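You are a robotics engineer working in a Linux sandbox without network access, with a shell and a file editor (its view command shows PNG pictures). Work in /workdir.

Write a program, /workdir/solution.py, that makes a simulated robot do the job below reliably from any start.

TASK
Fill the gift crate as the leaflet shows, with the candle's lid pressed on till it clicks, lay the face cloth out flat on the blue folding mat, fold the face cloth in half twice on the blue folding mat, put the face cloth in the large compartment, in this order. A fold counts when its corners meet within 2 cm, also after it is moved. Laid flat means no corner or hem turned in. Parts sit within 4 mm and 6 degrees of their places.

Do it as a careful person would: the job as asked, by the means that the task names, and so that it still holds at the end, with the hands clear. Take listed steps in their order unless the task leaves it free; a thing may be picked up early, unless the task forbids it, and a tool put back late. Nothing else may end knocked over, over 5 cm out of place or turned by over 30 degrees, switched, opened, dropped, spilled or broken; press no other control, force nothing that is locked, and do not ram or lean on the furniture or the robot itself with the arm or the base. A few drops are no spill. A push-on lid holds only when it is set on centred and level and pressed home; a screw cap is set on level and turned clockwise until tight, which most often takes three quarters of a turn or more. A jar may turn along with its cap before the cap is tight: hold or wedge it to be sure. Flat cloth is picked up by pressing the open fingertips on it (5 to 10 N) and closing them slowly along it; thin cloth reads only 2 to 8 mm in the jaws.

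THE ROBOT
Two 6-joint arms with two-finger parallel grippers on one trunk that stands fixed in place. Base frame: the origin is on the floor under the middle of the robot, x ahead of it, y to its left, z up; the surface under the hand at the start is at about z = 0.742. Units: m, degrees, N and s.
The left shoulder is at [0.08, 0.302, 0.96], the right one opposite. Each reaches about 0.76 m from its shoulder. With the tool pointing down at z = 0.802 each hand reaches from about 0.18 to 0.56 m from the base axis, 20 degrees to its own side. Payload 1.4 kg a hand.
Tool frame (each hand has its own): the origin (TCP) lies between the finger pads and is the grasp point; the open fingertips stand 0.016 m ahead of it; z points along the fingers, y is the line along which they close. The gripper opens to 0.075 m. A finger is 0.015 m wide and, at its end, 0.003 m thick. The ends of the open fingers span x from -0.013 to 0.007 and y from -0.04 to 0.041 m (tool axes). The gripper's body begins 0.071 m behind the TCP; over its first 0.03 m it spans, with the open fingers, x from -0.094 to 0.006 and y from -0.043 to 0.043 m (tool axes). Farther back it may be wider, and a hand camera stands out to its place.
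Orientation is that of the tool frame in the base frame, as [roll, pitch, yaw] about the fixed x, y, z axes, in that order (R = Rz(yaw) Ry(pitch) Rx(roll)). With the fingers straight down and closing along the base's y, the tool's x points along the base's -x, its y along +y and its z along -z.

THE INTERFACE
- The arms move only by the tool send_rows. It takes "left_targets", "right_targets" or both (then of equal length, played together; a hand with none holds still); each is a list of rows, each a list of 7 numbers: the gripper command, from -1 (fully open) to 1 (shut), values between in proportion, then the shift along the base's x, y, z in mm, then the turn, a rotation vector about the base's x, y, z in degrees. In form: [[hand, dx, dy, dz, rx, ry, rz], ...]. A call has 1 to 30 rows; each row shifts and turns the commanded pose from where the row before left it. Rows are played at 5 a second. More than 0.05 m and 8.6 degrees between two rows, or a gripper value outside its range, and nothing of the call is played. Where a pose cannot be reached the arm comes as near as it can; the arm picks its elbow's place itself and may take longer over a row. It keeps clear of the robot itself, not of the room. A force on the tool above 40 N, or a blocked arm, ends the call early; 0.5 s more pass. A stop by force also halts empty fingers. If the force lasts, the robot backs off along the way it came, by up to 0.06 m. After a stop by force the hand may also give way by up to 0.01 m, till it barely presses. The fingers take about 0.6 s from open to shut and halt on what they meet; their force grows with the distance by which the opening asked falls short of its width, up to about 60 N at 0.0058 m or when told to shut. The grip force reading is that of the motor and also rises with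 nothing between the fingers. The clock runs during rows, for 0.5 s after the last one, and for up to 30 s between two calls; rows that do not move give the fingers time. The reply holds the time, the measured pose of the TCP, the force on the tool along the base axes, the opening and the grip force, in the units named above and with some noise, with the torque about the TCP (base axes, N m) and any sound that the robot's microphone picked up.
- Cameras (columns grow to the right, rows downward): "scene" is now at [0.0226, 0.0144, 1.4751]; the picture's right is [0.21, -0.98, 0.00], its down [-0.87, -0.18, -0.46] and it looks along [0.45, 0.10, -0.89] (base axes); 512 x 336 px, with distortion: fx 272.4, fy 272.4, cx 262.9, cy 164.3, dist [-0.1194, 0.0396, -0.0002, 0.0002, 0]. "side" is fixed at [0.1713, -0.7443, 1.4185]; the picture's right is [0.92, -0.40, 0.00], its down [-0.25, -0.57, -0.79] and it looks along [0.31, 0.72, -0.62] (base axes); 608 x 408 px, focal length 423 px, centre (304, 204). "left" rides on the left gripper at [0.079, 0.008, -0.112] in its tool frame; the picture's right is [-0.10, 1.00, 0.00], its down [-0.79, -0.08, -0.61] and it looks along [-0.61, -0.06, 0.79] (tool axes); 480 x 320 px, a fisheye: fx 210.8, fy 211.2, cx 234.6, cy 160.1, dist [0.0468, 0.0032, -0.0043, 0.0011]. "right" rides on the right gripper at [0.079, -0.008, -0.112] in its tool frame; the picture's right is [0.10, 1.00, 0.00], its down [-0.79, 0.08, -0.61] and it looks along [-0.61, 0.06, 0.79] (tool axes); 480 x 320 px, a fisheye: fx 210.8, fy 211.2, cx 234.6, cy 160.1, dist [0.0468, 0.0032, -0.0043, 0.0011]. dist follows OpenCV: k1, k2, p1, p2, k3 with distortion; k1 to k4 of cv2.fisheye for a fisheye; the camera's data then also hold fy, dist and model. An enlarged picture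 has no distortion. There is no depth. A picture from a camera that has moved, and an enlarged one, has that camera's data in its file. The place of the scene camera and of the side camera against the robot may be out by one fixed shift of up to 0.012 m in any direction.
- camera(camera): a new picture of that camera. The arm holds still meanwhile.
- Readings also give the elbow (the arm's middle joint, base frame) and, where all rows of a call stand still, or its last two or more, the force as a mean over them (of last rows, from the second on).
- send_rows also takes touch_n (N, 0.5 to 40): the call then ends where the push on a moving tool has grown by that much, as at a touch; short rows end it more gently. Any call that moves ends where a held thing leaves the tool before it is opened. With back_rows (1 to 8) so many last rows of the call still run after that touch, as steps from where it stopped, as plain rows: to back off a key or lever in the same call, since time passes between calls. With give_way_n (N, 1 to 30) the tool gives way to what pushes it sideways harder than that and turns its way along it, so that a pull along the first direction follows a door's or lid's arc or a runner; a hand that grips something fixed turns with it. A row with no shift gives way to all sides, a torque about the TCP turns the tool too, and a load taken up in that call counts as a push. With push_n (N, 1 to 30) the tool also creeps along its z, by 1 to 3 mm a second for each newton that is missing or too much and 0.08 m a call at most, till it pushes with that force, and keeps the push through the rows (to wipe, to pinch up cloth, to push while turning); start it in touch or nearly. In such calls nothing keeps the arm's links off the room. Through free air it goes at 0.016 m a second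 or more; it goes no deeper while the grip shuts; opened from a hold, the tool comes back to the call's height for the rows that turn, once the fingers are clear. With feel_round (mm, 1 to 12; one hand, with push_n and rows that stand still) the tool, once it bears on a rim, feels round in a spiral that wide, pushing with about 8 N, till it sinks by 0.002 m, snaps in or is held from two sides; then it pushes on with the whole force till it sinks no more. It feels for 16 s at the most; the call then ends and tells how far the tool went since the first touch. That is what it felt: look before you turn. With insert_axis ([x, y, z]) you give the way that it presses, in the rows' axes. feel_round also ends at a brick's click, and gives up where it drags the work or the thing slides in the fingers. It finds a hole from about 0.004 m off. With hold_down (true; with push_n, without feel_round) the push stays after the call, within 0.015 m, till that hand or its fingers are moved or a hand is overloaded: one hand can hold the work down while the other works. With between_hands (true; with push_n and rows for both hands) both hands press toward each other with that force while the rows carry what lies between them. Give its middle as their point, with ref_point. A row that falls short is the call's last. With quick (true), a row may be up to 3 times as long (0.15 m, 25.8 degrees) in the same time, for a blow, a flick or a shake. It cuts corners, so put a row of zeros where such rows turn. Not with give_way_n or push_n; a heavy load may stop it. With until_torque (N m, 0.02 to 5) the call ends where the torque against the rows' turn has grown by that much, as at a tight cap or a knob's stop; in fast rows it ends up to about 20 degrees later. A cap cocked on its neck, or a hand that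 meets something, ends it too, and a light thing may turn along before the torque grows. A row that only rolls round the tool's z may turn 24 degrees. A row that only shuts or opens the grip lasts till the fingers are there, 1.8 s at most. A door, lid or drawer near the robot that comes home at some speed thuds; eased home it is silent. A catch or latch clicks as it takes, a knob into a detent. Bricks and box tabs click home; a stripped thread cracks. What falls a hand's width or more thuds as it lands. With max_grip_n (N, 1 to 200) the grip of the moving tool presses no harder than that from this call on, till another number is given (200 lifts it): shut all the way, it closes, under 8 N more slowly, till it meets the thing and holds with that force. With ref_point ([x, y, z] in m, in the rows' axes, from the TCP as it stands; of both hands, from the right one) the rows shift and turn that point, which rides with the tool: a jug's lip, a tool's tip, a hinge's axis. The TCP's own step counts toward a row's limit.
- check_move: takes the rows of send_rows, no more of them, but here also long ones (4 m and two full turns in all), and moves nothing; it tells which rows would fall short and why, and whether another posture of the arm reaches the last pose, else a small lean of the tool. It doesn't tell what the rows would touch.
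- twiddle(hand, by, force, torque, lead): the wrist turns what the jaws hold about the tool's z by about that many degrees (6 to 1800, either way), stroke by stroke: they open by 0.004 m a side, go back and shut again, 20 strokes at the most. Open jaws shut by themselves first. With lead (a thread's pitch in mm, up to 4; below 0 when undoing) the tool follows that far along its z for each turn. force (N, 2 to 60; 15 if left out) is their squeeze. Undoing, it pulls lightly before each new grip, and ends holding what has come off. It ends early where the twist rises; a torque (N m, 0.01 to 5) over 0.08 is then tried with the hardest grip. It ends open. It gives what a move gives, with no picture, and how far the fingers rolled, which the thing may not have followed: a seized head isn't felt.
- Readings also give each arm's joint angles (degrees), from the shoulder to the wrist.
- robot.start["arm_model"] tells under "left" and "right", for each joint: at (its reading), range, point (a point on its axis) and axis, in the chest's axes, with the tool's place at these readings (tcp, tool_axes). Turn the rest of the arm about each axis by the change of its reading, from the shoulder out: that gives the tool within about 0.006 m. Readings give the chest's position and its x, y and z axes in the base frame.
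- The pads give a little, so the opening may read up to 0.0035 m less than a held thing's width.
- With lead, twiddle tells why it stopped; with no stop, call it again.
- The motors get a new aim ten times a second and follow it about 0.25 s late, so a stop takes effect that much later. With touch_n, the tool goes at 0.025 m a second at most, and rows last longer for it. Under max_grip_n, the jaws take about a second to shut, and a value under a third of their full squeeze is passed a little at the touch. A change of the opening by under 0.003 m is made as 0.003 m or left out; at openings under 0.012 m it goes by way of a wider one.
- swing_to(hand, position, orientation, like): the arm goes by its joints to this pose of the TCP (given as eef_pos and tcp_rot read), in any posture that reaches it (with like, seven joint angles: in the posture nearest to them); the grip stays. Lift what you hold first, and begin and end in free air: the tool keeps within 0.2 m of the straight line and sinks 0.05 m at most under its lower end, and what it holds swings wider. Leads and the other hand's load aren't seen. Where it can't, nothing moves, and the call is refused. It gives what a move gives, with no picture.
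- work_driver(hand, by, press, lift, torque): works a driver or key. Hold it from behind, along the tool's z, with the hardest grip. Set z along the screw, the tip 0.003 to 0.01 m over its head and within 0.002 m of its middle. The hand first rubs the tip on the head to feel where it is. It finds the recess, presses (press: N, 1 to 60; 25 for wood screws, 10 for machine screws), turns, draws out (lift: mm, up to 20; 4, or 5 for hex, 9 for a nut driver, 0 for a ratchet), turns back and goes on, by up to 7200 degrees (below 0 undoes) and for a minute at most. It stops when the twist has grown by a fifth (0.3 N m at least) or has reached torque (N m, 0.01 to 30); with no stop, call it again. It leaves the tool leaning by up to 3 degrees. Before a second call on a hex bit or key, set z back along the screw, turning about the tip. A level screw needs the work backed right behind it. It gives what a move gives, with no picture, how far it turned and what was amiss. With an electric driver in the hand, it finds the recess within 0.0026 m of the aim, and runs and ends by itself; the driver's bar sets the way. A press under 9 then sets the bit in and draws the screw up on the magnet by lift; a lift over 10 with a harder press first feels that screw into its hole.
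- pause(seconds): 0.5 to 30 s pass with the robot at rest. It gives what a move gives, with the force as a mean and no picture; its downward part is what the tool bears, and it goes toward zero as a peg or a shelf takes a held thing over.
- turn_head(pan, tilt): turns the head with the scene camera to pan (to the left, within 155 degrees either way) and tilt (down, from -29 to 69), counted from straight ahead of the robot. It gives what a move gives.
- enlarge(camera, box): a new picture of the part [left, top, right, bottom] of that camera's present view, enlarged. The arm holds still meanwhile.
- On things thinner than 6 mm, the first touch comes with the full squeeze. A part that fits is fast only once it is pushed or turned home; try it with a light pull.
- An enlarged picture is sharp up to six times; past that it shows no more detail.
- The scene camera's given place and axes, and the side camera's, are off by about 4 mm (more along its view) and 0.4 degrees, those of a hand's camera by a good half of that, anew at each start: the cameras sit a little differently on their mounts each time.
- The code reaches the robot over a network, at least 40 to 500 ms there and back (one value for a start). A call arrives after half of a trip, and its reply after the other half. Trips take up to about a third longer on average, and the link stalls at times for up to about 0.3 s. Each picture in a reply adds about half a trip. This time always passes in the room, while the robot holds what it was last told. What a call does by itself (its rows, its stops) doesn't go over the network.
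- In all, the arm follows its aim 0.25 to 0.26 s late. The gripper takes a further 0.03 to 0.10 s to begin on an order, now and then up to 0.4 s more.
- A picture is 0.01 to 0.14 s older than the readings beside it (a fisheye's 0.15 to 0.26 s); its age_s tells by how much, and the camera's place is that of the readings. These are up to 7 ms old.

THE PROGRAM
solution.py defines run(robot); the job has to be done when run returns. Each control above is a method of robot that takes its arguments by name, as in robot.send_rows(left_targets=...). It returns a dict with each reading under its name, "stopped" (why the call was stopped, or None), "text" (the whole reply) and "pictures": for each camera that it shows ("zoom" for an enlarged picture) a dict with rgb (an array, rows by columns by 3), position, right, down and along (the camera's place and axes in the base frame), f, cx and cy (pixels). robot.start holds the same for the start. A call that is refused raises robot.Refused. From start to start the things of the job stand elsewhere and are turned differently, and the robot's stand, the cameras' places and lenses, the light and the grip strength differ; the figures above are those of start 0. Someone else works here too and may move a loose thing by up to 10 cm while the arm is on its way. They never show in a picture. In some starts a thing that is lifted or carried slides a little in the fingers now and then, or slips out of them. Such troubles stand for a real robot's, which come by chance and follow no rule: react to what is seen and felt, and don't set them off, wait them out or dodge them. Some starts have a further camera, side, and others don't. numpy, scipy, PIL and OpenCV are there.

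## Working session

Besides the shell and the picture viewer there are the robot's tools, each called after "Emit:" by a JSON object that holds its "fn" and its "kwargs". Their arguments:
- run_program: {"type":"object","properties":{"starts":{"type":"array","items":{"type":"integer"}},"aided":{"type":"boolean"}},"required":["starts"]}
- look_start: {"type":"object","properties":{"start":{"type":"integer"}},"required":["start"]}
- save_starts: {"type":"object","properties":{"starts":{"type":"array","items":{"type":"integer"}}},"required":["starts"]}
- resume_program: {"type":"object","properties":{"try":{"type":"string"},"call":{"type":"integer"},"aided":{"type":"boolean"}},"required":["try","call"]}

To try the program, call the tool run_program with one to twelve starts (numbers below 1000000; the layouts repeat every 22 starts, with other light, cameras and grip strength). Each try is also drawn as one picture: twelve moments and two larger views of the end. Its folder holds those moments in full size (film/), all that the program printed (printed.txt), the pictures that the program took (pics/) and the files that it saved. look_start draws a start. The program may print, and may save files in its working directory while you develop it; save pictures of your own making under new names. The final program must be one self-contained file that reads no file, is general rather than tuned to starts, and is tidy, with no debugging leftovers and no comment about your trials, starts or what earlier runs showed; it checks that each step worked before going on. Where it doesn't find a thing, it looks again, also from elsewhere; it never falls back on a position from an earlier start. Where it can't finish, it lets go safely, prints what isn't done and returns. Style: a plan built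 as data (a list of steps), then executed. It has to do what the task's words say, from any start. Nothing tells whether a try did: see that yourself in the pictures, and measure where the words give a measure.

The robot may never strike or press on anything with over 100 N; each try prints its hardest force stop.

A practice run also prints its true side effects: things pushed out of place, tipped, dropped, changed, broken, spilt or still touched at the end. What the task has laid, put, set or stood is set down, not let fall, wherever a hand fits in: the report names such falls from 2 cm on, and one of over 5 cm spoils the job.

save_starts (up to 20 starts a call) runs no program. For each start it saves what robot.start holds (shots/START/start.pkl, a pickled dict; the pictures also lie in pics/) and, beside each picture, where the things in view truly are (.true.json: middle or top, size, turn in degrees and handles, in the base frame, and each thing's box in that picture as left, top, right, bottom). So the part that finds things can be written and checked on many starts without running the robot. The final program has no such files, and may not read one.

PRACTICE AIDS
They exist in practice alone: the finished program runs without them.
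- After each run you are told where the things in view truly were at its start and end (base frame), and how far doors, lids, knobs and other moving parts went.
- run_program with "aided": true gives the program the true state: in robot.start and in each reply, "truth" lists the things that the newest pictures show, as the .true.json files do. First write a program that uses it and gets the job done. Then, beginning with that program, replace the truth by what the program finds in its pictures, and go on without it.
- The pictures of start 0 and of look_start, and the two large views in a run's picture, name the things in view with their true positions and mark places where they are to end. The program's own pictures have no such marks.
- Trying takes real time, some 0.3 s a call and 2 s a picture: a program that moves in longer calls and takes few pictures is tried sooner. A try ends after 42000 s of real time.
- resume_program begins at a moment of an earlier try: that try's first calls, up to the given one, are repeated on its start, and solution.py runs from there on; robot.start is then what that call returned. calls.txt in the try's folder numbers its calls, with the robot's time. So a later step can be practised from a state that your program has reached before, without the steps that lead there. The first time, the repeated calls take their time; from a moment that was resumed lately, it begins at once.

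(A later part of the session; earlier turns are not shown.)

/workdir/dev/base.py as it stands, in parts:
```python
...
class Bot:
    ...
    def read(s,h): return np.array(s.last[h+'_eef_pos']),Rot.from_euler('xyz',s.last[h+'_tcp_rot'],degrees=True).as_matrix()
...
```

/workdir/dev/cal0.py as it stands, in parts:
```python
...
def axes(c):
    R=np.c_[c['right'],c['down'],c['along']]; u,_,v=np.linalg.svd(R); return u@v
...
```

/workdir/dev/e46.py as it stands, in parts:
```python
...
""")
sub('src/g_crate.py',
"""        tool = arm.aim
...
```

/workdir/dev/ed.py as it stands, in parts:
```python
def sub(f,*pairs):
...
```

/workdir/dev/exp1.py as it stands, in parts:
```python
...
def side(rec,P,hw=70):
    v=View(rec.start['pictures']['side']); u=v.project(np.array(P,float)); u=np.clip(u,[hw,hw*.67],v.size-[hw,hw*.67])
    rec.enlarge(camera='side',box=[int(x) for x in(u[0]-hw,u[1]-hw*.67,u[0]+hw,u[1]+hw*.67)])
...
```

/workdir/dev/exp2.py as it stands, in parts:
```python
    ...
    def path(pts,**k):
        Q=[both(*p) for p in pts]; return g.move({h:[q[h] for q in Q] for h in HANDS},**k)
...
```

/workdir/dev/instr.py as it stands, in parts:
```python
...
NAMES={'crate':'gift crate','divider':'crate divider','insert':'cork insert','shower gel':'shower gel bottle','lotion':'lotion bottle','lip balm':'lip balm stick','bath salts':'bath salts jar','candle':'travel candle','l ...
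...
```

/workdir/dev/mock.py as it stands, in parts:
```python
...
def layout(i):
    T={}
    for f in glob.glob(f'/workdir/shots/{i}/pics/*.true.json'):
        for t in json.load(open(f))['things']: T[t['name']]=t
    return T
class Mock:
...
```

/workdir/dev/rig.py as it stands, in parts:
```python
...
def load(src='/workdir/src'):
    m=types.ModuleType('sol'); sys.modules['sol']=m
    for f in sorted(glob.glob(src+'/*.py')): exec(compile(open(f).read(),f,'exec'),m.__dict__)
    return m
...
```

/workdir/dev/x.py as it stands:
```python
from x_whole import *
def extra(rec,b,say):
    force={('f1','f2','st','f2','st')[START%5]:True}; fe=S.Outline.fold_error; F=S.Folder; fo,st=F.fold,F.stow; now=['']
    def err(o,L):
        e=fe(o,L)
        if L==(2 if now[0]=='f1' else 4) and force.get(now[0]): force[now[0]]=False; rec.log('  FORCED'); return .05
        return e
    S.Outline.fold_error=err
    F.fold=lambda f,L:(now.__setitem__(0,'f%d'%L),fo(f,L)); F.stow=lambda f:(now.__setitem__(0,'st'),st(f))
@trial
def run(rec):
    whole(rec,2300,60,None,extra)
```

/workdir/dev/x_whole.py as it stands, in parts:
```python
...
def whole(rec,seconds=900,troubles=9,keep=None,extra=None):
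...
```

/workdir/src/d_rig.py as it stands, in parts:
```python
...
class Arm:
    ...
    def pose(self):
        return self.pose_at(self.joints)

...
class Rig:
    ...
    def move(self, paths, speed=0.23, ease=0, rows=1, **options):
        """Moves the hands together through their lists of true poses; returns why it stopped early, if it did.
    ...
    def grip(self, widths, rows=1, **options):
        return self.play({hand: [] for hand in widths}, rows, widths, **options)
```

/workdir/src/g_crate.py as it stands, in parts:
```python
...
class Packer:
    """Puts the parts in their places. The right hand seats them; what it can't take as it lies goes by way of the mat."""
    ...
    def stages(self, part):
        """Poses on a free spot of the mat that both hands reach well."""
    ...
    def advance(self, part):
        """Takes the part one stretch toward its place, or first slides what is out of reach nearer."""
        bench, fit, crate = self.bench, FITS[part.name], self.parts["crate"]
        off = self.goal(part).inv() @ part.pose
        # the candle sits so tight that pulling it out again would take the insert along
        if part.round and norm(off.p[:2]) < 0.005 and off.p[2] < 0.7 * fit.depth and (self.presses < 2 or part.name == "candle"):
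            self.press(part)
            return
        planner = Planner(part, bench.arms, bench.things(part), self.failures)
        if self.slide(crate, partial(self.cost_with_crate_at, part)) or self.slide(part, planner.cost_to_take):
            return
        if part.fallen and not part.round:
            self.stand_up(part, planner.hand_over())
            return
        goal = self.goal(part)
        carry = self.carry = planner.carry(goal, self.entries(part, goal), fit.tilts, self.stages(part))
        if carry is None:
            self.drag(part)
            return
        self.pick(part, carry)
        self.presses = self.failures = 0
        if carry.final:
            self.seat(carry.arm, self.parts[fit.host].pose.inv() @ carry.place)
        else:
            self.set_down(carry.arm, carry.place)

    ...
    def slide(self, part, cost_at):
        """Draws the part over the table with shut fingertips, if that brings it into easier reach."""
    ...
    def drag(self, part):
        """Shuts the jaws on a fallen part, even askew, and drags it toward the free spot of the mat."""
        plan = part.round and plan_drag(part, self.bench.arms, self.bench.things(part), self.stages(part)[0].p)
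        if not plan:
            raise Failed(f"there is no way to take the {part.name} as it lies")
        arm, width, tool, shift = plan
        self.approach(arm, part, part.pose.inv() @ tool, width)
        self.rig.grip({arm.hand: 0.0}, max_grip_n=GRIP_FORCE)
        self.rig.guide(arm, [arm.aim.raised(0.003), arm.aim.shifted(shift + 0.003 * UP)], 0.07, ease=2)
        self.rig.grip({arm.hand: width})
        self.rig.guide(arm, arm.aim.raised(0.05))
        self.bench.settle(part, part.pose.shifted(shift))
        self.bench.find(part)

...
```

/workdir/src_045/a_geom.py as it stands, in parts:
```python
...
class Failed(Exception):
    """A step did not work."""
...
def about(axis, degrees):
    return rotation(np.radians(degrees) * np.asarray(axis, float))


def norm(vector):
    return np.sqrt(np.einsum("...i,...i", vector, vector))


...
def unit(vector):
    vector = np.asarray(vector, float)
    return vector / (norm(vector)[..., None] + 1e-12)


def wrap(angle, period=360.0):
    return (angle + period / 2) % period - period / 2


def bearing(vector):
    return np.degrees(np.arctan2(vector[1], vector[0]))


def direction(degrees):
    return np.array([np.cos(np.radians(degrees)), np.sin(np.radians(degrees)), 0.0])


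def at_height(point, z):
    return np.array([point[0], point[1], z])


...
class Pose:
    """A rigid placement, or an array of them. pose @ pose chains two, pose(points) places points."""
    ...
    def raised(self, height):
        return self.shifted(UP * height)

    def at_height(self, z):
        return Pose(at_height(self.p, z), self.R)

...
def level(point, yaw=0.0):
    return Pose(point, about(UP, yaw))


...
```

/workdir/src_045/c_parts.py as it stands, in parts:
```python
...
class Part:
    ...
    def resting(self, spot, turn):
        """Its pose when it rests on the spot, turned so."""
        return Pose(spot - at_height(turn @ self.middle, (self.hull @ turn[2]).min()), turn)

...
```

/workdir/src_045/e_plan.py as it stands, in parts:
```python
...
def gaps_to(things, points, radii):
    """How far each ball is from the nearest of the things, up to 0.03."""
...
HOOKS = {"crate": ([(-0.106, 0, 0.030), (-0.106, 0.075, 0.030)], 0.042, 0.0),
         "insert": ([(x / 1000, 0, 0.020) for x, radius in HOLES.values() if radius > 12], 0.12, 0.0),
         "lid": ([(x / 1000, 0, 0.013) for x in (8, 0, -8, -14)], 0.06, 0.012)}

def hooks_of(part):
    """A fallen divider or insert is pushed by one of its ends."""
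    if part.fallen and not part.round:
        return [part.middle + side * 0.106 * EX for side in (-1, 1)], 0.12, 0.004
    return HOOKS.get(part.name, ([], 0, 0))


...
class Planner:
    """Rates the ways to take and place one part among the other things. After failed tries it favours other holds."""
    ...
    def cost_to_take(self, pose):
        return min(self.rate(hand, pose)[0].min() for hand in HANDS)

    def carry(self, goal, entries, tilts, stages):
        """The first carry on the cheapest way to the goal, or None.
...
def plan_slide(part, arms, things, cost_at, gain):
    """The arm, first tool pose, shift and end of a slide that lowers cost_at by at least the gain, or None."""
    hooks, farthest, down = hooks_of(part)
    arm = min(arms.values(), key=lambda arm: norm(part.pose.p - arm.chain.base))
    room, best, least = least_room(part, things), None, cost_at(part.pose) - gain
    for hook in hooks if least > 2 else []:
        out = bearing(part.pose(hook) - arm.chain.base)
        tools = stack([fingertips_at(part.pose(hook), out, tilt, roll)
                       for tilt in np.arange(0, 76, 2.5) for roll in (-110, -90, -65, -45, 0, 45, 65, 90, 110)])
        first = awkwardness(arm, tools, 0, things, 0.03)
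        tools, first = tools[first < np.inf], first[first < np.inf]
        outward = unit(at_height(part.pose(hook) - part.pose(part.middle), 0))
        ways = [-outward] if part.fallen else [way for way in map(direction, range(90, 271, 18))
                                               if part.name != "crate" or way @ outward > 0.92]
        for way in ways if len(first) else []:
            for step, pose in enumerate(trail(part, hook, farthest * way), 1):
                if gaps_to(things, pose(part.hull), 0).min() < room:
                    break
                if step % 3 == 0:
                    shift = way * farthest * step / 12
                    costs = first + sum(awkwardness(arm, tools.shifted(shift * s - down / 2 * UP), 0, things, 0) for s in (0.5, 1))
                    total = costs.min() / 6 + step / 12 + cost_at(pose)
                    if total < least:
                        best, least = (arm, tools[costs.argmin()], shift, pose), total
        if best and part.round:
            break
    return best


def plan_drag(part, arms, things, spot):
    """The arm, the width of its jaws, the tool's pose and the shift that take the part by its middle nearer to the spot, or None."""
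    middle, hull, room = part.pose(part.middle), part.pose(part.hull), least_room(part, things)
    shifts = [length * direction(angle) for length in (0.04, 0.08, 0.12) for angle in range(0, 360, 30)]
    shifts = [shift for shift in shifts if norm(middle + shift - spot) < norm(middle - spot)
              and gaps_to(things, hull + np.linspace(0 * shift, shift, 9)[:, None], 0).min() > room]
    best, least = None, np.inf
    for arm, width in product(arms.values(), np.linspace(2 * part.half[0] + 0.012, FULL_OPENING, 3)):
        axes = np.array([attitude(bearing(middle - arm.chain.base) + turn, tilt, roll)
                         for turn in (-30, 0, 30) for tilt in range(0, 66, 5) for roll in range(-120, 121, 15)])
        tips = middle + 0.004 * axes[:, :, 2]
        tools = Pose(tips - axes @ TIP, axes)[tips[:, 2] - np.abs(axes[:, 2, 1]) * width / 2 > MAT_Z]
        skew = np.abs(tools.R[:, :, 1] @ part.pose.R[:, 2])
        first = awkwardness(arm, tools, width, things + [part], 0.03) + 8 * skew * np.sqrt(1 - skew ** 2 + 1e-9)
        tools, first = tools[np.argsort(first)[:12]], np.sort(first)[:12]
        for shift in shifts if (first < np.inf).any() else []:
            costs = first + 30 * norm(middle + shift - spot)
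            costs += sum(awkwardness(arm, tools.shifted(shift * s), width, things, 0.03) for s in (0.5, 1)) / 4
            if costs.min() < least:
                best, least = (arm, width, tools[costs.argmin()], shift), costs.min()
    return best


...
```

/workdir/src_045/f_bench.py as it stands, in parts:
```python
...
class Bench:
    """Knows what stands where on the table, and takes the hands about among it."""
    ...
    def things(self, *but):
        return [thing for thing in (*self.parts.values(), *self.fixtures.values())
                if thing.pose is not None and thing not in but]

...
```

```bash
cd /workdir; sed -n 60,160p src/c_parts.py; cat dev/instr.py | head -120
```

```text
def cylinder(radius, z, x=0.0):
    return box((x - radius, x + radius), radius, z, True)


def rings(radius, *heights):
    """Solids whose top edges are the borders of a label or a cap."""
    return [cylinder(radius, (0, z)) for z in heights]


@dataclass(eq=False)
class Part:
    """A rigid thing. Its frame stands at the middle of its foot.

    `drawn` are the solids whose edges show in pictures, `rims` those of which only the top edge shows.
    """
    name: str
    colour: str
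    solids: list
    drawn: list = None
    rims: list = ()
    holes: list = ()
    pose: Pose = None
    seated_in: "Part" = None

    def __post_init__(self):
        self.drawn = self.drawn or self.solids
        self.round = self.solids[0].round
        self.half = np.max([solid.centre + solid.half for solid in self.solids], 0) * (1, 1, 0.5)
        self.height = 2 * self.half[2]
        self.middle = UP * self.half[2]
        self.hull = np.concatenate([solid.rim(end, 0.008) for solid in self.drawn for end in (-1, 1)])[:, :3]

    @property
    def fallen(self):
        return self.pose.lean > 45

    def distance(self, points):
        local = self.pose.local(points)
        return np.max([np.min([solid.distance(local) for solid in self.solids], 0)]
                      + [-hole.distance(local) for hole in self.holes], 0)

    def resting(self, spot, turn):
        """Its pose when it rests on the spot, turned so."""
        return Pose(spot - at_height(turn @ self.middle, (self.hull @ turn[2]).min()), turn)

    def shows_yaw(self, pose):
        return not self.round or abs(pose.R[2, 2]) < 0.9

    def blocks(self, pose, points, ends):
        points, ends = pose.local(points), pose.local(ends)
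        return np.any([solid.blocks(points, ends) for solid in self.solids], 0)

    def edges(self, pose, eye, others=(), shift=0.0):
        """Points on the edges that the eye sees, and their directions. The other things are taken to be off by the shift."""
        spacing = norm(self.half) / 30
        ease = 0.0003 * self.round
        outline = np.concatenate([solid.rim(end, spacing, ease) for solid in self.drawn for end in (-1, 1)]
                                 + [solid.sides(pose.local(eye), spacing) for solid in self.drawn])
        if self.round:
            points = pose(outline[:, :3])
            outline = outline[~self.blocks(pose, points, 2 * points - eye)]
        edges = np.concatenate([outline] + [solid.rim(1, spacing) for solid in self.rims])
        points = pose(edges[:, :3])
        hidden = self.blocks(pose, points, eye)
        for other in others:
            hidden |= other.blocks(other.pose.shifted(shift), points, eye)
        return points[~hidden], edges[~hidden, 3:] @ pose.R.T


HOLDER_FLOOR = 0.005
CRATE_FLOOR = 0.006
COMPARTMENT = np.array([-0.034, 0, 0])

# for each item: its hole's place along the insert, and the hole's radius, in millimetres
HOLES = {"shower gel": (-74.2, 14.8), "lotion": (-38.6, 14.8), "lip balm": (-8.0, 9.8),
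         "bath salts": (25.6, 17.8), "candle": (69.2, 19.8)}


def make_parts():
    bottle = [cylinder(14, (0, 60)), cylinder(9.3, (68, 82))]
    shoulder = [cylinder(13.9, (50, 64)), cylinder(11.5, (60, 69))]
    candle = [cylinder(19, (0, 36))]
    walls = [solid for s in (-1, 1) for solid in (
        box((s * 131, s * 137), 102, (0, 46)), box(137, (s * 96, s * 102), (0, 46)),
        box((58.5, 62.5), (s * 91, s * 97), (0, 46)), box((69.5, 73.5), (s * 91, s * 97), (0, 46)))]
    return {part.name: part for part in (
        Part("crate", "wood", walls + [box(137, 102, (0, 6))], [box(137, 102, (0, 46))], [box(131, 96, (6, 46))]),
        Part("divider", "white", [box(95, 3, (0, 52))]),
        Part("insert", "cork", [box(94.5, 26, (0, 26))],
             rims=[cylinder(radius, (12, 26), x) for x, radius in HOLES.values()],
             holes=[cylinder(radius, (12, 60), x) for x, radius in HOLES.values()]),
        Part("shower gel", "blue", bottle + shoulder, bottle, rings(14, 21.5, 45.7)),
        Part("lotion", "green", bottle + shoulder, bottle, rings(14, 21.5, 45.7)),
        Part("lip balm", "orange", [cylinder(9, (0, 68))], rims=rings(9, 19.3, 41.5, 49.5)),
        Part("bath salts", "purple", [cylinder(17, (0, 62))], rims=rings(17, 20.1, 42, 49.8)),
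        Part("candle", "gold", candle + [cylinder(17.6, (30, 44))], candle, [cylinder(16.4, (40, 44))]),
        Part("lid", "gold", [cylinder(19.6, (0, 12.7))]))}


# ---------------------------------------------------------------- finding parts in pictures

"""dev logging by monkeypatching"""
from rig import *
NAMES={'crate':'gift crate','divider':'crate divider','insert':'cork insert','shower gel':'shower gel bottle','lotion':'lotion bottle','lip balm':'lip balm stick','bath salts':'bath salts jar','candle':'travel candle','lid':'candle lid'}
def instrument(S,rec,ctx):
    log=rec.log; S.print=lambda *a:log('PRINT',*a); tf=open('tracks.pkl','wb')
    mm=lambda v:(np.asarray(v)*1000).round(1)
    def verr(part,pose):
        t=rec.truth.get(NAMES[part.name]); b=ctx.get('bench')
        if t is None or b is None: return ''
        off=np.array(rec.truth['blue folding mat']['top']); p=b.mat.local(pose(part.middle))+off
        y='' if part.round else ' yaw %.1f'%S.wrap(pose.yaw-b.mat.yaw-t['yaw']-90*(part.name=='crate'),180)
        return 'err %s%s lean %.1f/%s'%(mm(p-t['centre']),y,pose.lean,t['tilt'])
    tr=S.track
    def track(view,part,guess,unc,others=()):
        s=tr(view,part,guess,unc,others)
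        if not ctx.get('quiet'):
            log('   track',part.name,'q %.2f'%s.quality,'moved',mm(s.pose(part.middle)-guess(part.middle)),'%.1f°'%guess.angle_to(s.pose),verr(part,s.pose))
            pickle.dump(dict(n=getattr(view,'n',None),cam=getattr(view,'cam',None),gains=getattr(view,'g',1),view=(view.pose.p,view.pose.R),part=part.name,guess=(guess.p,guess.R),unc=unc,pose=(s.pose.p,s.pose.R),q=s.quality,others={o.name:(o.pose.p,o.pose.R) for o in others if o.pose is not None}),tf); tf.flush()
        return s
    S.track=track
    sp=S.spot
    def spot(view,part,others,upright=False):
        ctx['quiet']=1; s=sp(view,part,others,upright); ctx['quiet']=0
        if s and s.quality>.4: log('   spot',part.name,'q %.2f'%s.quality,verr(part,s.pose))
        return s
    S.spot=spot
    fp=S.fit_patch
    def fit_patch(view,part,*a):
        ctx['quiet']=1; s=fp(view,part,*a); ctx['quiet']=0; log('   patch q %.2f'%s.quality,verr(part,s.pose)); return s
    S.fit_patch=fit_patch
    def safe(hook,*a,**k):
        try: hook and hook(*a,**k)
        except Exception as e: log('HOOKERR',repr(e))
    def wrapm(cls,name,pre=None,post=None):
        f=getattr(cls,name)
        def g(self,*a,**k):
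            safe(pre,self,*a,**k)
            r=f(self,*a,**k)
            safe(post,r,self,*a,**k)
            return r
        setattr(cls,name,g)
    def tag(v,self,camera,*a,**k): v.n=rec.n; v.cam=camera; v.g=self.gains[camera]
    wrapm(S.Rig,'look',post=tag)
    def st(r,self,arm,pose,*a,**k):
        pose=pose[-1] if isinstance(pose,list) else pose
        log('   guide',arm.hand[0],'z %.4f off'%pose.p[2],mm(arm.pose.p-pose.p),np.degrees(S.rotvec(arm.pose.R@pose.R.T)).round(1),'F',arm.force.round(),'o',arm.opening)
    wrapm(S.Rig,'guide',post=st)
    wrapm(S.Rig,'grip',post=lambda r,self,w,*a,**k:log('   grip',{h:(round(float(x),4),self.arms[h].opening,self.reply.get(h+'_grasp_force')) for h,x in w.items()}))
    def lag(r,self,t,*a,**k):
        for h in t: a=self.arms[h]; log('   travel',h[0],t[h].p.round(3),'m %.1f'%a.margin(t[h]),'lag',np.degrees(a.chain.inverse(a.command)[0]-a.chain.inverse(a.reading)[0]).round(2),'o',a.opening)
    wrapm(S.Bench,'travel',post=lag)
    def att(T): return 'hd %.0f tilt %.0f'%(S.bearing(np.cross(T.R[:,1],S.UP)),np.degrees(np.arctan2(-T.R[2,0],-T.R[2,2])))
    wrapm(S.Packer,'pick',pre=lambda self,part,c:log(' PICK',part.name,c.arm.hand,att(part.pose@c.grip),'->',att(c.place@c.grip),'tip',mm(c.hold.tool(S.TIP)),'w',c.hold.width,'final',c.final))
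    for n in('seat','set_down','free_hands','let_go','press','stand_up','seize'): wrapm(S.Packer,n,pre=lambda *a,n=n,**k:log(' '+n.upper()))
    def rel(r,self,arm,place,lee,host=None,aloft=True):
        if host: o=self.goal(arm.load).inv()@arm.load.pose; log('   rel',mm(self.goal(arm.load).R@o.p),'lean %.1f'%o.lean,'' if arm.load.round else 'yaw %.1f'%S.wrap(o.yaw,180))
    wrapm(S.Packer,'sight',post=rel)
    wrapm(S.Rig,'come_to_rest',pre=lambda self,a:print(a.hand[0],*a.sense,*np.degrees(a.lag).round(3),*np.degrees(a.sense*a.friction).round(3),*mm(a.pose.p-a.aim.p),file=open('lags.txt','a')))
    wrapm(S.Bench,'find',pre=lambda self,p,*a,**k:log(' FIND',p.name))
    wrapm(S.Packer,'pack',pre=lambda self,n:log('PACK',n),post=lambda r,self,n:log('HOME',n,mm((self.goal(self.parts[n]).inv()@self.parts[n].pose).p),{k:v for k,v in rec.truth.get(NAMES[n],{}).items() if k not in('name','size','box')}))
    ps=S.plan_slide
    def plan_slide(part,*a):
        r=ps(part,*a)
        if r: log(' SLIDE',part.name,r[0].hand,mm(part.pose.local(r[1](S.TIP))),r[1].R[:,2].round(2),mm(r[2]),'to',r[3].p.round(3),round(r[3].yaw))
        return r
    S.plan_slide=plan_slide
    return wrapm
```

```bash
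cd /workdir; cat > dev/e46b.py <<'E'
import sys; sys.path.insert(0,'dev')
from ed import sub
sub('src/e_plan.py',
'''         "lid": ([(x / 1000, 0, 0.013) for x in (8, 0, -8, -14)], 0.06, 0.012)}''',
'''         "lid": (np.array([(8, 0, 13), (2, 12, 13), (2, -12, 13), (0, 0, 13), (-8, 0, 13), (-14, 0, 13)]) / 1000, 0.06, 0.012)}''',
'''    """A fallen divider or insert is pushed by one of its ends."""
    if part.fallen and not part.round:
        return [part.middle + side * 0.106 * EX for side in (-1, 1)], 0.12, 0.004
    return HOOKS.get(part.name, ([], 0, 0))
''','''    """A fallen divider or insert is pushed by one of its ends, a fallen round part is drawn by its upper side."""
    if not part.fallen:
        return HOOKS.get(part.name, ([], 0, 0))
    if not part.round:
        return [part.middle + side * 0.106 * EX for side in (-1, 1)], 0.12, 0.004
    top = part.half[0] * unit(at_height(part.pose.R[2], 0))
    return [part.middle * along + about(UP, turn) @ top for along in (1, 0.5, 1.5) for turn in (-45, 0, 45)], 0.06, 0.008
''',
'''        outward = unit(at_height(part.pose(hook) - part.pose(part.middle), 0))
        ways = [-outward] if part.fallen else [way for way in map(direction, range(90, 271, 18))
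                                               if part.name != "crate" or way @ outward > 0.92]
        for way in ways if len(first) else []:
''','''        lever = at_height(part.pose(hook) - part.pose(part.middle), 0)
        ways = [-unit(lever)] if part.fallen and not part.round else [
            way for way in map(direction, range(90, 271, 18)) if part.name != "crate" or way @ unit(lever) > 0.92]
        for way in ways if len(first) else []:
            # the fingertips slip over a round part as they draw it, so they had best begin at its trailing side
            slipping = part.round * 200 * max(0, way @ lever + 0.012)
''',
'''                    total = costs.min() / 6 + step / 12 + cost_at(pose)
                    if total < least:
                        best, least = (arm, tools[costs.argmin()], shift, pose), total
        if best and part.round:
            break
''','''                    total = costs.min() / 6 + step / 12 + slipping + cost_at(pose)
                    if total < least:
                        best, least = (arm, tools[costs.argmin()], shift, pose), total
''',
'''the shift that take the part by its middle nearer to the spot, or None."""''','''the shift that take the lying part nearer to the spot, or None."""''',
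'''    for arm, width in product(arms.values(), np.linspace(2 * part.half[0] + 0.012, FULL_OPENING, 3)):
''','''    for arm, width, along in product(arms.values(), np.linspace(2 * part.half[0] + 0.012, FULL_OPENING, 3), (0, -0.6, 0.6)):
''',
'''        tips = middle + 0.004 * axes[:, :, 2]
''','''        tips = part.pose(part.middle * (1 + along)) + 0.004 * axes[:, :, 2]
''',
'''            costs = first + 30 * norm(middle + shift - spot)
''','''            costs = first + 4 * abs(along) + 30 * norm(middle + shift - spot)
''')
sub('src/g_crate.py',
'''        if self.slide(crate, partial(self.cost_with_crate_at, part)) or self.slide(part, planner.cost_to_take):
            return
        if part.fallen and not part.round:
''','''        if self.slide(crate, partial(self.cost_with_crate_at, part)):
            return
        if not (part.fallen and part.round) and self.slide(part, planner.cost_to_take):
            return
        if part.fallen and not part.round:
''',
'''        """Shuts the jaws on a fallen part, even askew, and drags it toward the free spot of the mat."""
        plan = part.round and plan_drag(part, self.bench.arms, self.bench.things(part), self.stages(part)[0].p)
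        if not plan:
            raise Failed(f"there is no way to take the {part.name} as it lies")
''','''        """Shuts the jaws on a fallen part, even askew, and drags it toward the free spot of the mat; failing that, slides it nearer."""
        plan = part.round and plan_drag(part, self.bench.arms, self.bench.things(part), self.stages(part)[0].p)
        if not plan:
            shoulders = np.array([arm.chain.base for arm in self.bench.arms.values()])
            if self.slide(part, lambda pose: 400 * norm(pose(part.middle) - shoulders).min()):
                return
            raise Failed(f"there is no way to take the {part.name} as it lies")
''')
E
python3 dev/e46b.py; cat dev/mock.py | head -70; sed -n 1,60p dev/clothlog.py
```

```text
"""kinematic dry run with perfect perception"""
import sys; sys.path.insert(0,'/workdir/dev')
from instr import *
import json
from scipy.spatial.transform import Rotation as Rot
def layout(i):
    T={}
    for f in glob.glob(f'/workdir/shots/{i}/pics/*.true.json'):
        for t in json.load(open(f))['things']: T[t['name']]=t
    return T
class Mock:
    Refused=RuntimeError
    def __init__(s,S,i,verbose):
        s.S=S; s.start=pickle.load(open(f'/workdir/shots/{i}/start.pkl','rb')); s.n=0; s.clock=0; s.truth={}; s.v=verbose; s.i=i
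        s.P={h:S.read_pose(s.start,h) for h in S.HANDS}; s.o={h:.075 for h in S.HANDS}; s.stop={h:0 for h in S.HANDS}; s.worst=1
    def log(s,*a):
        t=' '.join(str(x) for x in a)
        if s.v or any(k in t for k in('SLIDE','PRINT','HIT')): print(s.i,'[%d %.0f]'%(s.n,s.clock),t)
    def reply(s):
        r=dict(stopped=None,text=s.__dict__.pop('snd',''),pictures={})
        for h,P in s.P.items(): r.update({h+'_eef_pos':P.p,h+'_tcp_rot':Rot.from_matrix(P.R).as_euler('xyz',True),h+'_opening':s.o[h],h+'_wrist_force':[0,0,0],h+'_joint angles':0})
        return r
    def send_rows(s,**k):
        S=s.S; s.n+=1
        for h in S.HANDS:
            for r in k.get(h+'_targets',[]):
                assert S.norm(np.array(r[1:4]))<=50 and S.norm(np.array(r[4:]))<=8.6,r
                s.P[h]=S.Pose(s.P[h].p+np.array(r[1:4])/1000,S.rotation(np.radians(r[4:]))@s.P[h].R); s.o[h]=max((1-r[0])*.0375,s.stop[h])
                a=s.b.arms[h]; T=a.pose_at(a.chain.inverse(s.P[h])[0])
                for t in s.b.things(a.load):
                    f,b=S.hand_clearance(a,S.stack([T]),s.o[h],[t]); l=S.gaps_to([t],(T@a.held)(a.load.hull),0).min() if a.load and t.name!=S.FITS[a.load.name].host and t.name not in('holder','candle') else 1
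                    if min(f[0]+.007*(s.o[h]<.001),b[0],l)<-.0025: s.log('HIT',h,t.name,f,b,l)
        s.clock+=.5+.2*max(len(k.get(h+'_targets',[])) for h in S.HANDS)
        if 'push_n' in k: s.snd='heard: snap'
        if 'feel_round' in k: s.P['right']=s.P['right'].raised(-.008)
        return s.reply()
    def swing_to(s,**k): return s.reply()
    pause=swing_to
def dry(i,verbose=False,shift=0):
    S=load(); T=layout(i); m=Mock(S,i,verbose); b=m.b=S.Bench(m); os.chdir('/tmp')
    for a in b.arms.values(): a.errors[9]=shift/1000; a.errors[3]=np.radians(shift/4.4)
    S.GEAR_PLAY[:]=0
    for a in b.arms.values(): a.friction*=0
    S.track=lambda v,p,g,u,o=():S.Sighting(g,1.,100)
    S.Rig.look=lambda *a,**k:types.SimpleNamespace(pose=S.Pose())
    w=instrument(S,m,{}); b.mat=S.level(T['blue folding mat']['top'])
    w(S.Packer,'pick',pre=lambda self,p,c:m.stop.__setitem__(c.arm.hand,c.hold.width))
    w(S.Packer,'let_go',post=lambda r,self,a:m.stop.__setitem__(a.hand,0))
    for n,p in b.parts.items(): t=T[NAMES[n]]; p.pose=S.level(S.at_height(t['centre'],t['foot_top_z'][0]),t['yaw']+90*(n=='crate'))
    b.fixtures['holder'].pose=b.parts['divider'].pose.at_height(.74); b.fixtures['heap'].pose=S.level(S.at_height(T['face cloth']['centre'],.74))
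    b.fixtures['leaflet'].pose=S.level(b.mat([.29+.08*(i==19),0,0]))@S.Pose(R=S.about(S.EY,15))
    b.rig.move(S.PARKED); k=S.Packer(b); t=time.process_time()
    try:
        for n in('divider','insert','lip balm','lotion','shower gel','candle','bath salts','lid'): k.pack(n)
    except S.Failed as e: print('FAILED',e)
    print(i,'clock %.0f cpu %.1f'%(m.clock,time.process_time()-t))
if __name__=='__main__':
    if len(sys.argv)>2: dry(int(sys.argv[2]),True,float(sys.argv[1]))
    else:
        for i in eval(os.environ.get('L','range(22)')): dry(i,False,float(sys.argv[1]))
from job import *
def log_cloth(rec,b,peek=True):
    w=rec.wrap; log=rec.log; mm=lambda v:(np.asarray(v)*1000).round().astype(int).tolist(); of=open('outlines.pkl','wb')
    def say(tag):
        t=rec.truth['face cloth']; log(' CLOTH',tag,mm(np.array(t['own_corners'])-rec.truth['blue folding mat']['top']),'top',round(1000*(t['top_z']-.742)),'open',t['lies_open'])
    def looked(o,f,layers=1):
        o=f.outline; say('look'); q=o.quad(); pickle.dump((rec.n,o.points,b.rig.gains['scene'],(b.rig.head_seat.p,b.rig.head_seat.R),(b.mat.p,b.mat.R)),of); of.flush()
        log('  quad',[mm(b.mat.local(q[k].point)[:2]) for k in(('near','left'),('near','right'),('far','right'),('far','left'))],'area %.2f'%o.openness,'corners',[(*mm(b.mat.local(c.point)[:2]),round(float(c.flaw),1)) for c in o.corners if c.flaw<3.5])
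    w(S.Folder,'look',post=looked)
    def desc(s):
        def att(T):
            y=T.R[:,1]*np.sign(s.poses[0].R[:,1]@-s.nip.inward); return '%d/%d/%d'%(bearing(y),np.degrees(np.arcsin(y[2])),np.degrees(np.arctan2(-T.R[2,0],-T.R[2,2])))
        return '%s %.1f %s %s > %s %s'%(s.arm.hand[0],s.cost,mm(b.mat.local(s.nip.anchor)[:2]),att(s.poses[0]),mm(b.mat.local(s.poses[-1](TIP))),att(s.poses[-1])) if s.cost<np.inf else s.arm.hand[0]+' NO@%d'%(len(s.poses)-1)
    w(S.Folder,'perform',pre=lambda f,ss,**k:log('PERFORM',' | '.join(map(desc,ss))))
    w(S.Outline,'shift_in',post=lambda r,*a:log('  shift',None if r is None else mm(r[:2])))
    def hands(tag,pic):
        def f(*a,**k):
            ss=[x for x in a if isinstance(x,(tuple,list))][-1]
            log('  '+tag,' | '.join('%s o %.1f F %s tip %s'%(s.arm.hand[0],s.arm.opening*1000,s.arm.force.round(),mm(b.mat.local(s.arm.pose(TIP)))) for s in ss))
            if pic and peek:
                for s in ss: b.rig.look(s.arm.hand,s.arm.pose(TIP),pic)
                say(tag)
        return f
    w(S.Folder,'pinch',post=hands('pinched',.06)); w(S.Folder,'carry',post=hands('carried',.08))
    w(S.Folder,'line_up',post=hands('lined',.09)); w(S.Folder,'let_go',post=hands('released',.1))
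    return say
```

```bash
cd /workdir; cat > dev/farlie.py <<'E'
from mock import *
S=load(); i=15; T=layout(i); m=Mock(S,i,False); b=m.b=S.Bench(m); b.mat=S.level(T['blue folding mat']['top'])
for n,p in b.parts.items(): t=T[NAMES[n]]; p.pose=S.level(S.at_height(t['centre'],t['foot_top_z'][0]),t['yaw']+90*(n=='crate'))
k=S.Packer(b); a=b.arms['left']
for name in sys.argv[1:]:
  p=b.parts[name]
  for n in('lip balm','lotion','shower gel','bath salts','candle','lid'):
      if n!=name: b.parts[n].pose=None
  for r in(.66,.68,.70,.72,.74):
    out=[]
    for yaw in(0,45,90):
        t=time.process_time()
        p.pose=p.resting(S.at_height(a.chain.base,.74)+r*S.direction(10),S.about(S.UP,10+yaw)@S.about(S.EY,90))
        c=S.Planner(p,b.arms,b.things(p)).cost_to_take(p.pose)
        d=S.plan_drag(p,b.arms,b.things(p),k.stages(p)[0].p)
        sh=np.array([x.chain.base for x in b.arms.values()])
        s=S.plan_slide(p,b.arms,b.things(p),lambda pose:400*S.norm(pose(p.middle)-sh).min(),3)
        out.append('take %.0f drag %s slide %s %.0fs'%(c,d and (d[3]*1000).round(),s and (((s[1](S.TIP)-p.pose(p.middle))*1000).round(),(s[2]*1000).round()),time.process_time()-t))
    print(name,r,*out,sep='\n   ')
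E
cd dev; python3 farlie.py "lip balm" "bath salts" | sed 's/array//g'; cd ..;  L="[13,19]" python3 dev/mock.py 0 | grep -v HIT
```

```text
lip balm
   0.66
   take 6 drag [ -60. -104.    0.] slide (([23.,  4.,  9.]), ([-57., -19.,   0.])) 4s
   take inf drag [ -60. -104.    0.] slide (([16., 15.,  9.]), ([-57., -19.,   0.])) 4s
   take inf drag [ -60. -104.    0.] slide (([ 9., 19.,  6.]), ([-57., -19.,   0.])) 4s
lip balm
   0.68
   take 7 drag [ -60. -104.    0.] slide (([23.,  4.,  9.]), ([-57., -19.,   0.])) 4s
   take inf drag [ -60. -104.    0.] slide (([16., 15.,  9.]), ([-57., -19.,   0.])) 4s
   take inf drag [ -60. -104.    0.] slide (([10., 19.,  6.]), ([-57., -19.,   0.])) 4s
lip balm
   0.7
   take inf drag [ -60. -104.    0.] slide (([23.,  4.,  9.]), ([-57., -19.,   0.])) 3s
   take inf drag [ -60. -104.    0.] slide (([16., 15.,  9.]), ([-57., -19.,   0.])) 3s
   take inf drag [ -60. -104.    0.] slide (([10., 19.,  6.]), ([-57., -19.,   0.])) 3s
lip balm
   0.72
   take inf drag [-104.  -60.    0.] slide (([23.,  4.,  9.]), ([-57., -19.,   0.])) 3s
   take inf drag [-104.  -60.    0.] slide (([16., 15.,  9.]), ([-57., -19.,   0.])) 3s
   take inf drag None slide (([10., 19.,  6.]), ([-57., -19.,   0.])) 2s
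lip balm
   0.74
   take inf drag None slide (([6., 1., 9.]), ([-57., -19.,   0.])) 2s
   take inf drag None slide (([6., 1., 9.]), ([-57., -19.,   0.])) 2s
   take inf drag None slide (([ 3., 18.,  9.]), ([-57., -19.,   0.])) 2s
bath salts
   0.66
   take 6 drag [ -60. -104.    0.] slide (([22.,  4., 17.]), ([-57., -19.,   0.])) 5s
   take inf drag [ -60. -104.    0.] slide (([15., 14., 17.]), ([-57., -19.,   0.])) 5s
   take inf drag [ -60. -104.    0.] slide (([15., 19., 12.]), ([-57., -19.,   0.])) 5s
bath salts
   0.68
   take 7 drag [ -60. -104.    0.] slide (([22.,  4., 17.]), ([-57., -19.,   0.])) 4s
   take inf drag [ -60. -104.    0.] slide (([15., 14., 17.]), ([-57., -19.,   0.])) 4s
   take inf drag [ -60. -104.    0.] slide (([15., 19., 12.]), ([-57., -19.,   0.])) 4s
bath salts
   0.7
   take 10 drag [ -60. -104.    0.] slide (([22.,  4., 17.]), ([-57., -19.,   0.])) 4s
   take inf drag [-104.  -60.    0.] slide (([15., 14., 17.]), ([-57., -19.,   0.])) 4s
   take inf drag [ -60. -104.    0.] slide (([15., 19., 12.]), ([-57., -19.,   0.])) 4s
bath salts
   0.72
   take inf drag [-104.  -60.    0.] slide (([22.,  4., 17.]), ([-57., -19.,   0.])) 3s
   take inf drag [-104.  -60.    0.] slide (([15., 14., 17.]), ([-57., -19.,   0.])) 3s
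   take inf drag None slide (([15., 19., 12.]), ([-57., -19.,   0.])) 3s
bath salts
   0.74
   take inf drag [-104.  -60.    0.] slide (([ 4., 13., 12.]), ([-57., -19.,   0.])) 2s
   take inf drag None slide (([15., 14., 17.]), ([-57., -19.,   0.])) 2s
   take inf drag None slide (([15., 19., 12.]), ([-57., -19.,   0.])) 2s
13 [1 2]  SLIDE crate right [-107.6    0.3   30. ] [ 0.21 -0.05 -0.98] [-42.   0.   0.] to [ 0.488 -0.38   0.74 ] 0
13 [16 33]  SLIDE insert right [19.8  2.9 20. ] [ 0.8  -0.19 -0.57] [-97.1 -70.5   0. ] to [ 0.688 -0.534  0.74 ] -163
13 [123 273]  SLIDE lid right [ 7.8 14.9 13. ] [ 0.8   0.28 -0.54] [ -0. -60.   0.] to [ 0.719 -0.137  0.74 ] -7
13 clock 335 cpu 15.2
19 [120 257]  SLIDE lid left [-18.   -5.1  13. ] [ 0.86 -0.09 -0.5 ] [-57.1  18.5   0. ] to [0.726 0.251 0.74 ] 122
19 clock 325 cpu 16.2
```

```bash
cd /workdir; ls runs/045_start587/*.pkl; cat dev/job.py; sed -n '/^def restore/,$p' dev/rig.py
```

```text
runs/045_start587/calls.pkl
runs/045_start587/outlines.pkl
runs/045_start587/state_138.pkl
runs/045_start587/state_196.pkl
runs/045_start587/state_23.pkl
runs/045_start587/state_44.pkl
runs/045_start587/state_64.pkl
runs/045_start587/tracks.pkl
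from instr import *
S=load(); globals().update({k:v for k,v in S.__dict__.items() if not k.startswith('__')})
START=int(os.getcwd().split('start')[-1]) if 'start' in os.getcwd() else 0
class Quit(BaseException): pass
def save_state(rec,b,extra=None):
    r=b.rig.robot; b.rig.robot=None
    pickle.dump((b,extra,rec.truth,rec.n),open('state_%d.pkl'%rec.n,'wb')); b.rig.robot=r; rec.log('CHECKPOINT',rec.n)
def begin(rec,seconds=1e9,troubles=99):
    ctx={}; w=instrument(S,rec,ctx); t0=rec.clock; n=[0]
    def pr(*a):
        rec.log('PRINT',*a); n[0]+=1
        if n[0]>troubles: raise Quit
    S.print=pr
    def guard(*a,**k):
        if rec.clock-t0>seconds: raise Quit
    w(S.Rig,'call',pre=guard)
    if rec.start['clock']>1:
        b,extra=restore(rec); del b.robot; b.rig.robot=rec
    else: b=S.Bench(rec)
    ctx['bench']=b; rec.wrap=w; return b
def trial(fn):
    def f(rec):
        try: fn(rec)
        except Quit: rec.log('QUIT')
    return guarded(f)
ORDER=('divider','insert','lip balm','lotion','shower gel','candle','bath salts','lid')
def restore(rec):
    """finds the checkpoint whose readings match robot.start"""
    best=None
    for f in glob.glob('/workdir/runs/*/state_*.pkl'):
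        d=os.path.dirname(f); n=int(f.split('_')[-1][:-4])
        try: t=[float(l.split()[1]) for l in open(d+'/calls.txt') if l.split()[0]==str(n)][0]
        except Exception: continue
        if d.split('start')[-1]!=os.getcwd().split('start')[-1]: continue
        e=abs(t-rec.start['clock'])
        if best is None or e<best[0]: best=(e,f)
    g,extra,truth,n=pickle.load(open(best[1],'rb')); g.robot=rec; rec.n=n; rec.truth={**truth,**rec.truth}; rec.log('restored',best)
    return g,extra
```

```bash
cd /workdir/dev; cat > t587.py <<'E'
from job import *
b,_,truth,n=pickle.load(open('/workdir/runs/045_start587/state_138.pkl','rb'))
k=S.Packer(b); p=b.parts['lip balm']; a=b.arms['left']
print(a.errors[9:12], p.pose(p.middle), norm((p.pose(p.middle)-a.chain.base)[:2]), p.pose.R[:,2])
for t in b.things(p): print(t.name,t.pose.p.round(3), gaps_to([t],p.pose(p.hull),0).min().round(3))
d=S.plan_drag(p,b.arms,b.things(p),k.stages(p)[0].p); print(d and (d[1],d[3],d[2].R[:,2]))
sh=np.array([x.chain.base for x in b.arms.values()])
s=S.plan_slide(p,b.arms,b.things(p),lambda pose:400*S.norm(pose(p.middle)-sh).min(),3); print(s and (((s[1](S.TIP)-p.pose(p.middle))*1000).round(),(s[2]*1000).round()))
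E
python3 t587.py
```

```text
[-0.0232 -0.0011 -0.0003] [0.7485 0.3663 0.7526] 0.6916783450063658 [ 0.9997  0.0151 -0.0185]
crate [ 0.419 -0.238  0.739] 0.03
divider [ 0.485 -0.239  0.745] 0.03
insert [ 0.521 -0.239  0.744] 0.03
shower gel [0.643 0.174 0.74 ] 0.03
lotion [0.701 0.238 0.74 ] 0.03
bath salts [0.459 0.442 0.74 ] 0.03
candle [0.485 0.285 0.74 ] 0.03
lid [0.58  0.333 0.74 ] 0.03
trunk [0. 0. 0.] 0.03
holder [ 0.358 -0.402  0.74 ] 0.03
leaflet [ 0.747 -0.015  0.74 ] 0.03
heap [0.313 0.304 0.74 ] 0.03
(np.float64(0.03), array([-0.0693, -0.04  ,  0.    ]), array([ 0.7625,  0.0737, -0.6428]))
(array([24.,  1.,  9.]), array([-60.,   0.,   0.]))
```

```bash
cd /workdir; python3 - <<'E'
s=open('dev/x_whole.py').read()
s=s[:s.index('def extra')]+'''def extra(rec,b,say):
    seize=S.Packer.seize; left={'lip balm','lotion','shower gel','bath salts','candle'}; rng=np.random.default_rng(START); count=[0]
    def seize2(k,part,carry):
        seize(k,part,carry); a=carry.arm; out=at_height(part.pose.p-a.chain.base,0)
        if part.name in left and norm(out)>.58 and count[0]<2:
            left.discard(part.name); count[0]+=1
            way=direction(bearing(out)+rng.uniform(-50,50)); R=about(np.cross(UP,way),rng.uniform(22,30))
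            pose=Pose(part.pose.p+.02*UP,R@part.pose.R)
            k.rig.move({a.hand:[a.aim.raised(.02),pose@a.held.inv()]},.1); k.rig.grip({a.hand:a.opening+.02},rows=4); k.rig.move({a.hand:a.aim.raised(.05)},.1); k.rig.grip({a.hand:0},rows=3)
            rec.log('DROP',part.name,'from r %.3f'%norm(out)); raise Failed('the held thing left the tool')
    S.Packer.seize=seize2
    def pressed(r,self,control,**k):
        if 'insert_axis' in k: rec.log('  PUSH',np.round(k['insert_axis'],2),round(k['push_n'],1),'F',r['right_wrist_force'],'at',r['right_eef_pos'])
    rec.wrap(S.Rig,'call',post=pressed)
    rec.wrap(S.Packer,'drag',pre=lambda k,p:rec.log(' DRAG',p.name,p.pose(p.middle).round(3),p.pose.R[:,2].round(2)))
@trial
def run(rec):
    whole(rec,1300,22,range(11),extra)
'''
open('dev/x.py','w').write(s)
E
cat src/j_main.py; cat solution.py
```

```text
# ---------------------------------------------------------------- the job

GIFTS = ("lip balm", "lotion", "shower gel", "candle", "bath salts")
SETBACKS = 6


@dataclass
class Step:
    """A step of the job. Its action checks its own result; if that fails, the job goes on so many steps back."""
    words: str
    action: callable
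    back: int = 0


def make_plan(bench, packer, folder):
    return [
        Step("calibrate the cameras and arms on the folding mat", bench.calibrate),
        Step("find the crate and what goes in it", bench.survey),
        Step("slide the divider into its slots", partial(packer.pack, "divider")),
        Step("lay the cork insert behind the divider", partial(packer.pack, "insert")),
        Step("find the gifts again", bench.survey),
        *(Step(f"stand the {name} in its hole", partial(packer.pack, name)) for name in GIFTS),
        Step("press the lid on the candle till it clicks", partial(packer.pack, "lid")),
        Step("lay the face cloth out flat on the mat", folder.spread),
        Step("fold the face cloth in half", partial(folder.fold, 1), back=1),
        Step("fold the face cloth in half again", partial(folder.fold, 2), back=2),
        Step("put the face cloth in the large compartment", folder.stow, back=3),
        Step("make sure that the crate is still filled as the leaflet shows", packer.confirm),
    ]


def run(robot):
    bench = Bench(robot)
    packer, folder = Packer(bench), Folder(bench)
    plan, done, setbacks = make_plan(bench, packer, folder), 0, 0
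    while done < len(plan) and setbacks < SETBACKS:
        step = plan[done]
        try:
            step.action()
            done += 1
        except Exception as failure:
            print(f"Could not {step.words}: {failure}")
            done, setbacks = done - step.back, setbacks + 1
            try:
                packer.free_hands()
                bench.travel({})
            except Exception as failure:
                print(f"Could not clear the hands: {failure}")
    print("Not done: " + "; ".join(step.words for step in plan[done:]) if done < len(plan) else "All steps are done.")
import sys; sys.path.insert(0,'/workdir/dev')
from x import run
```

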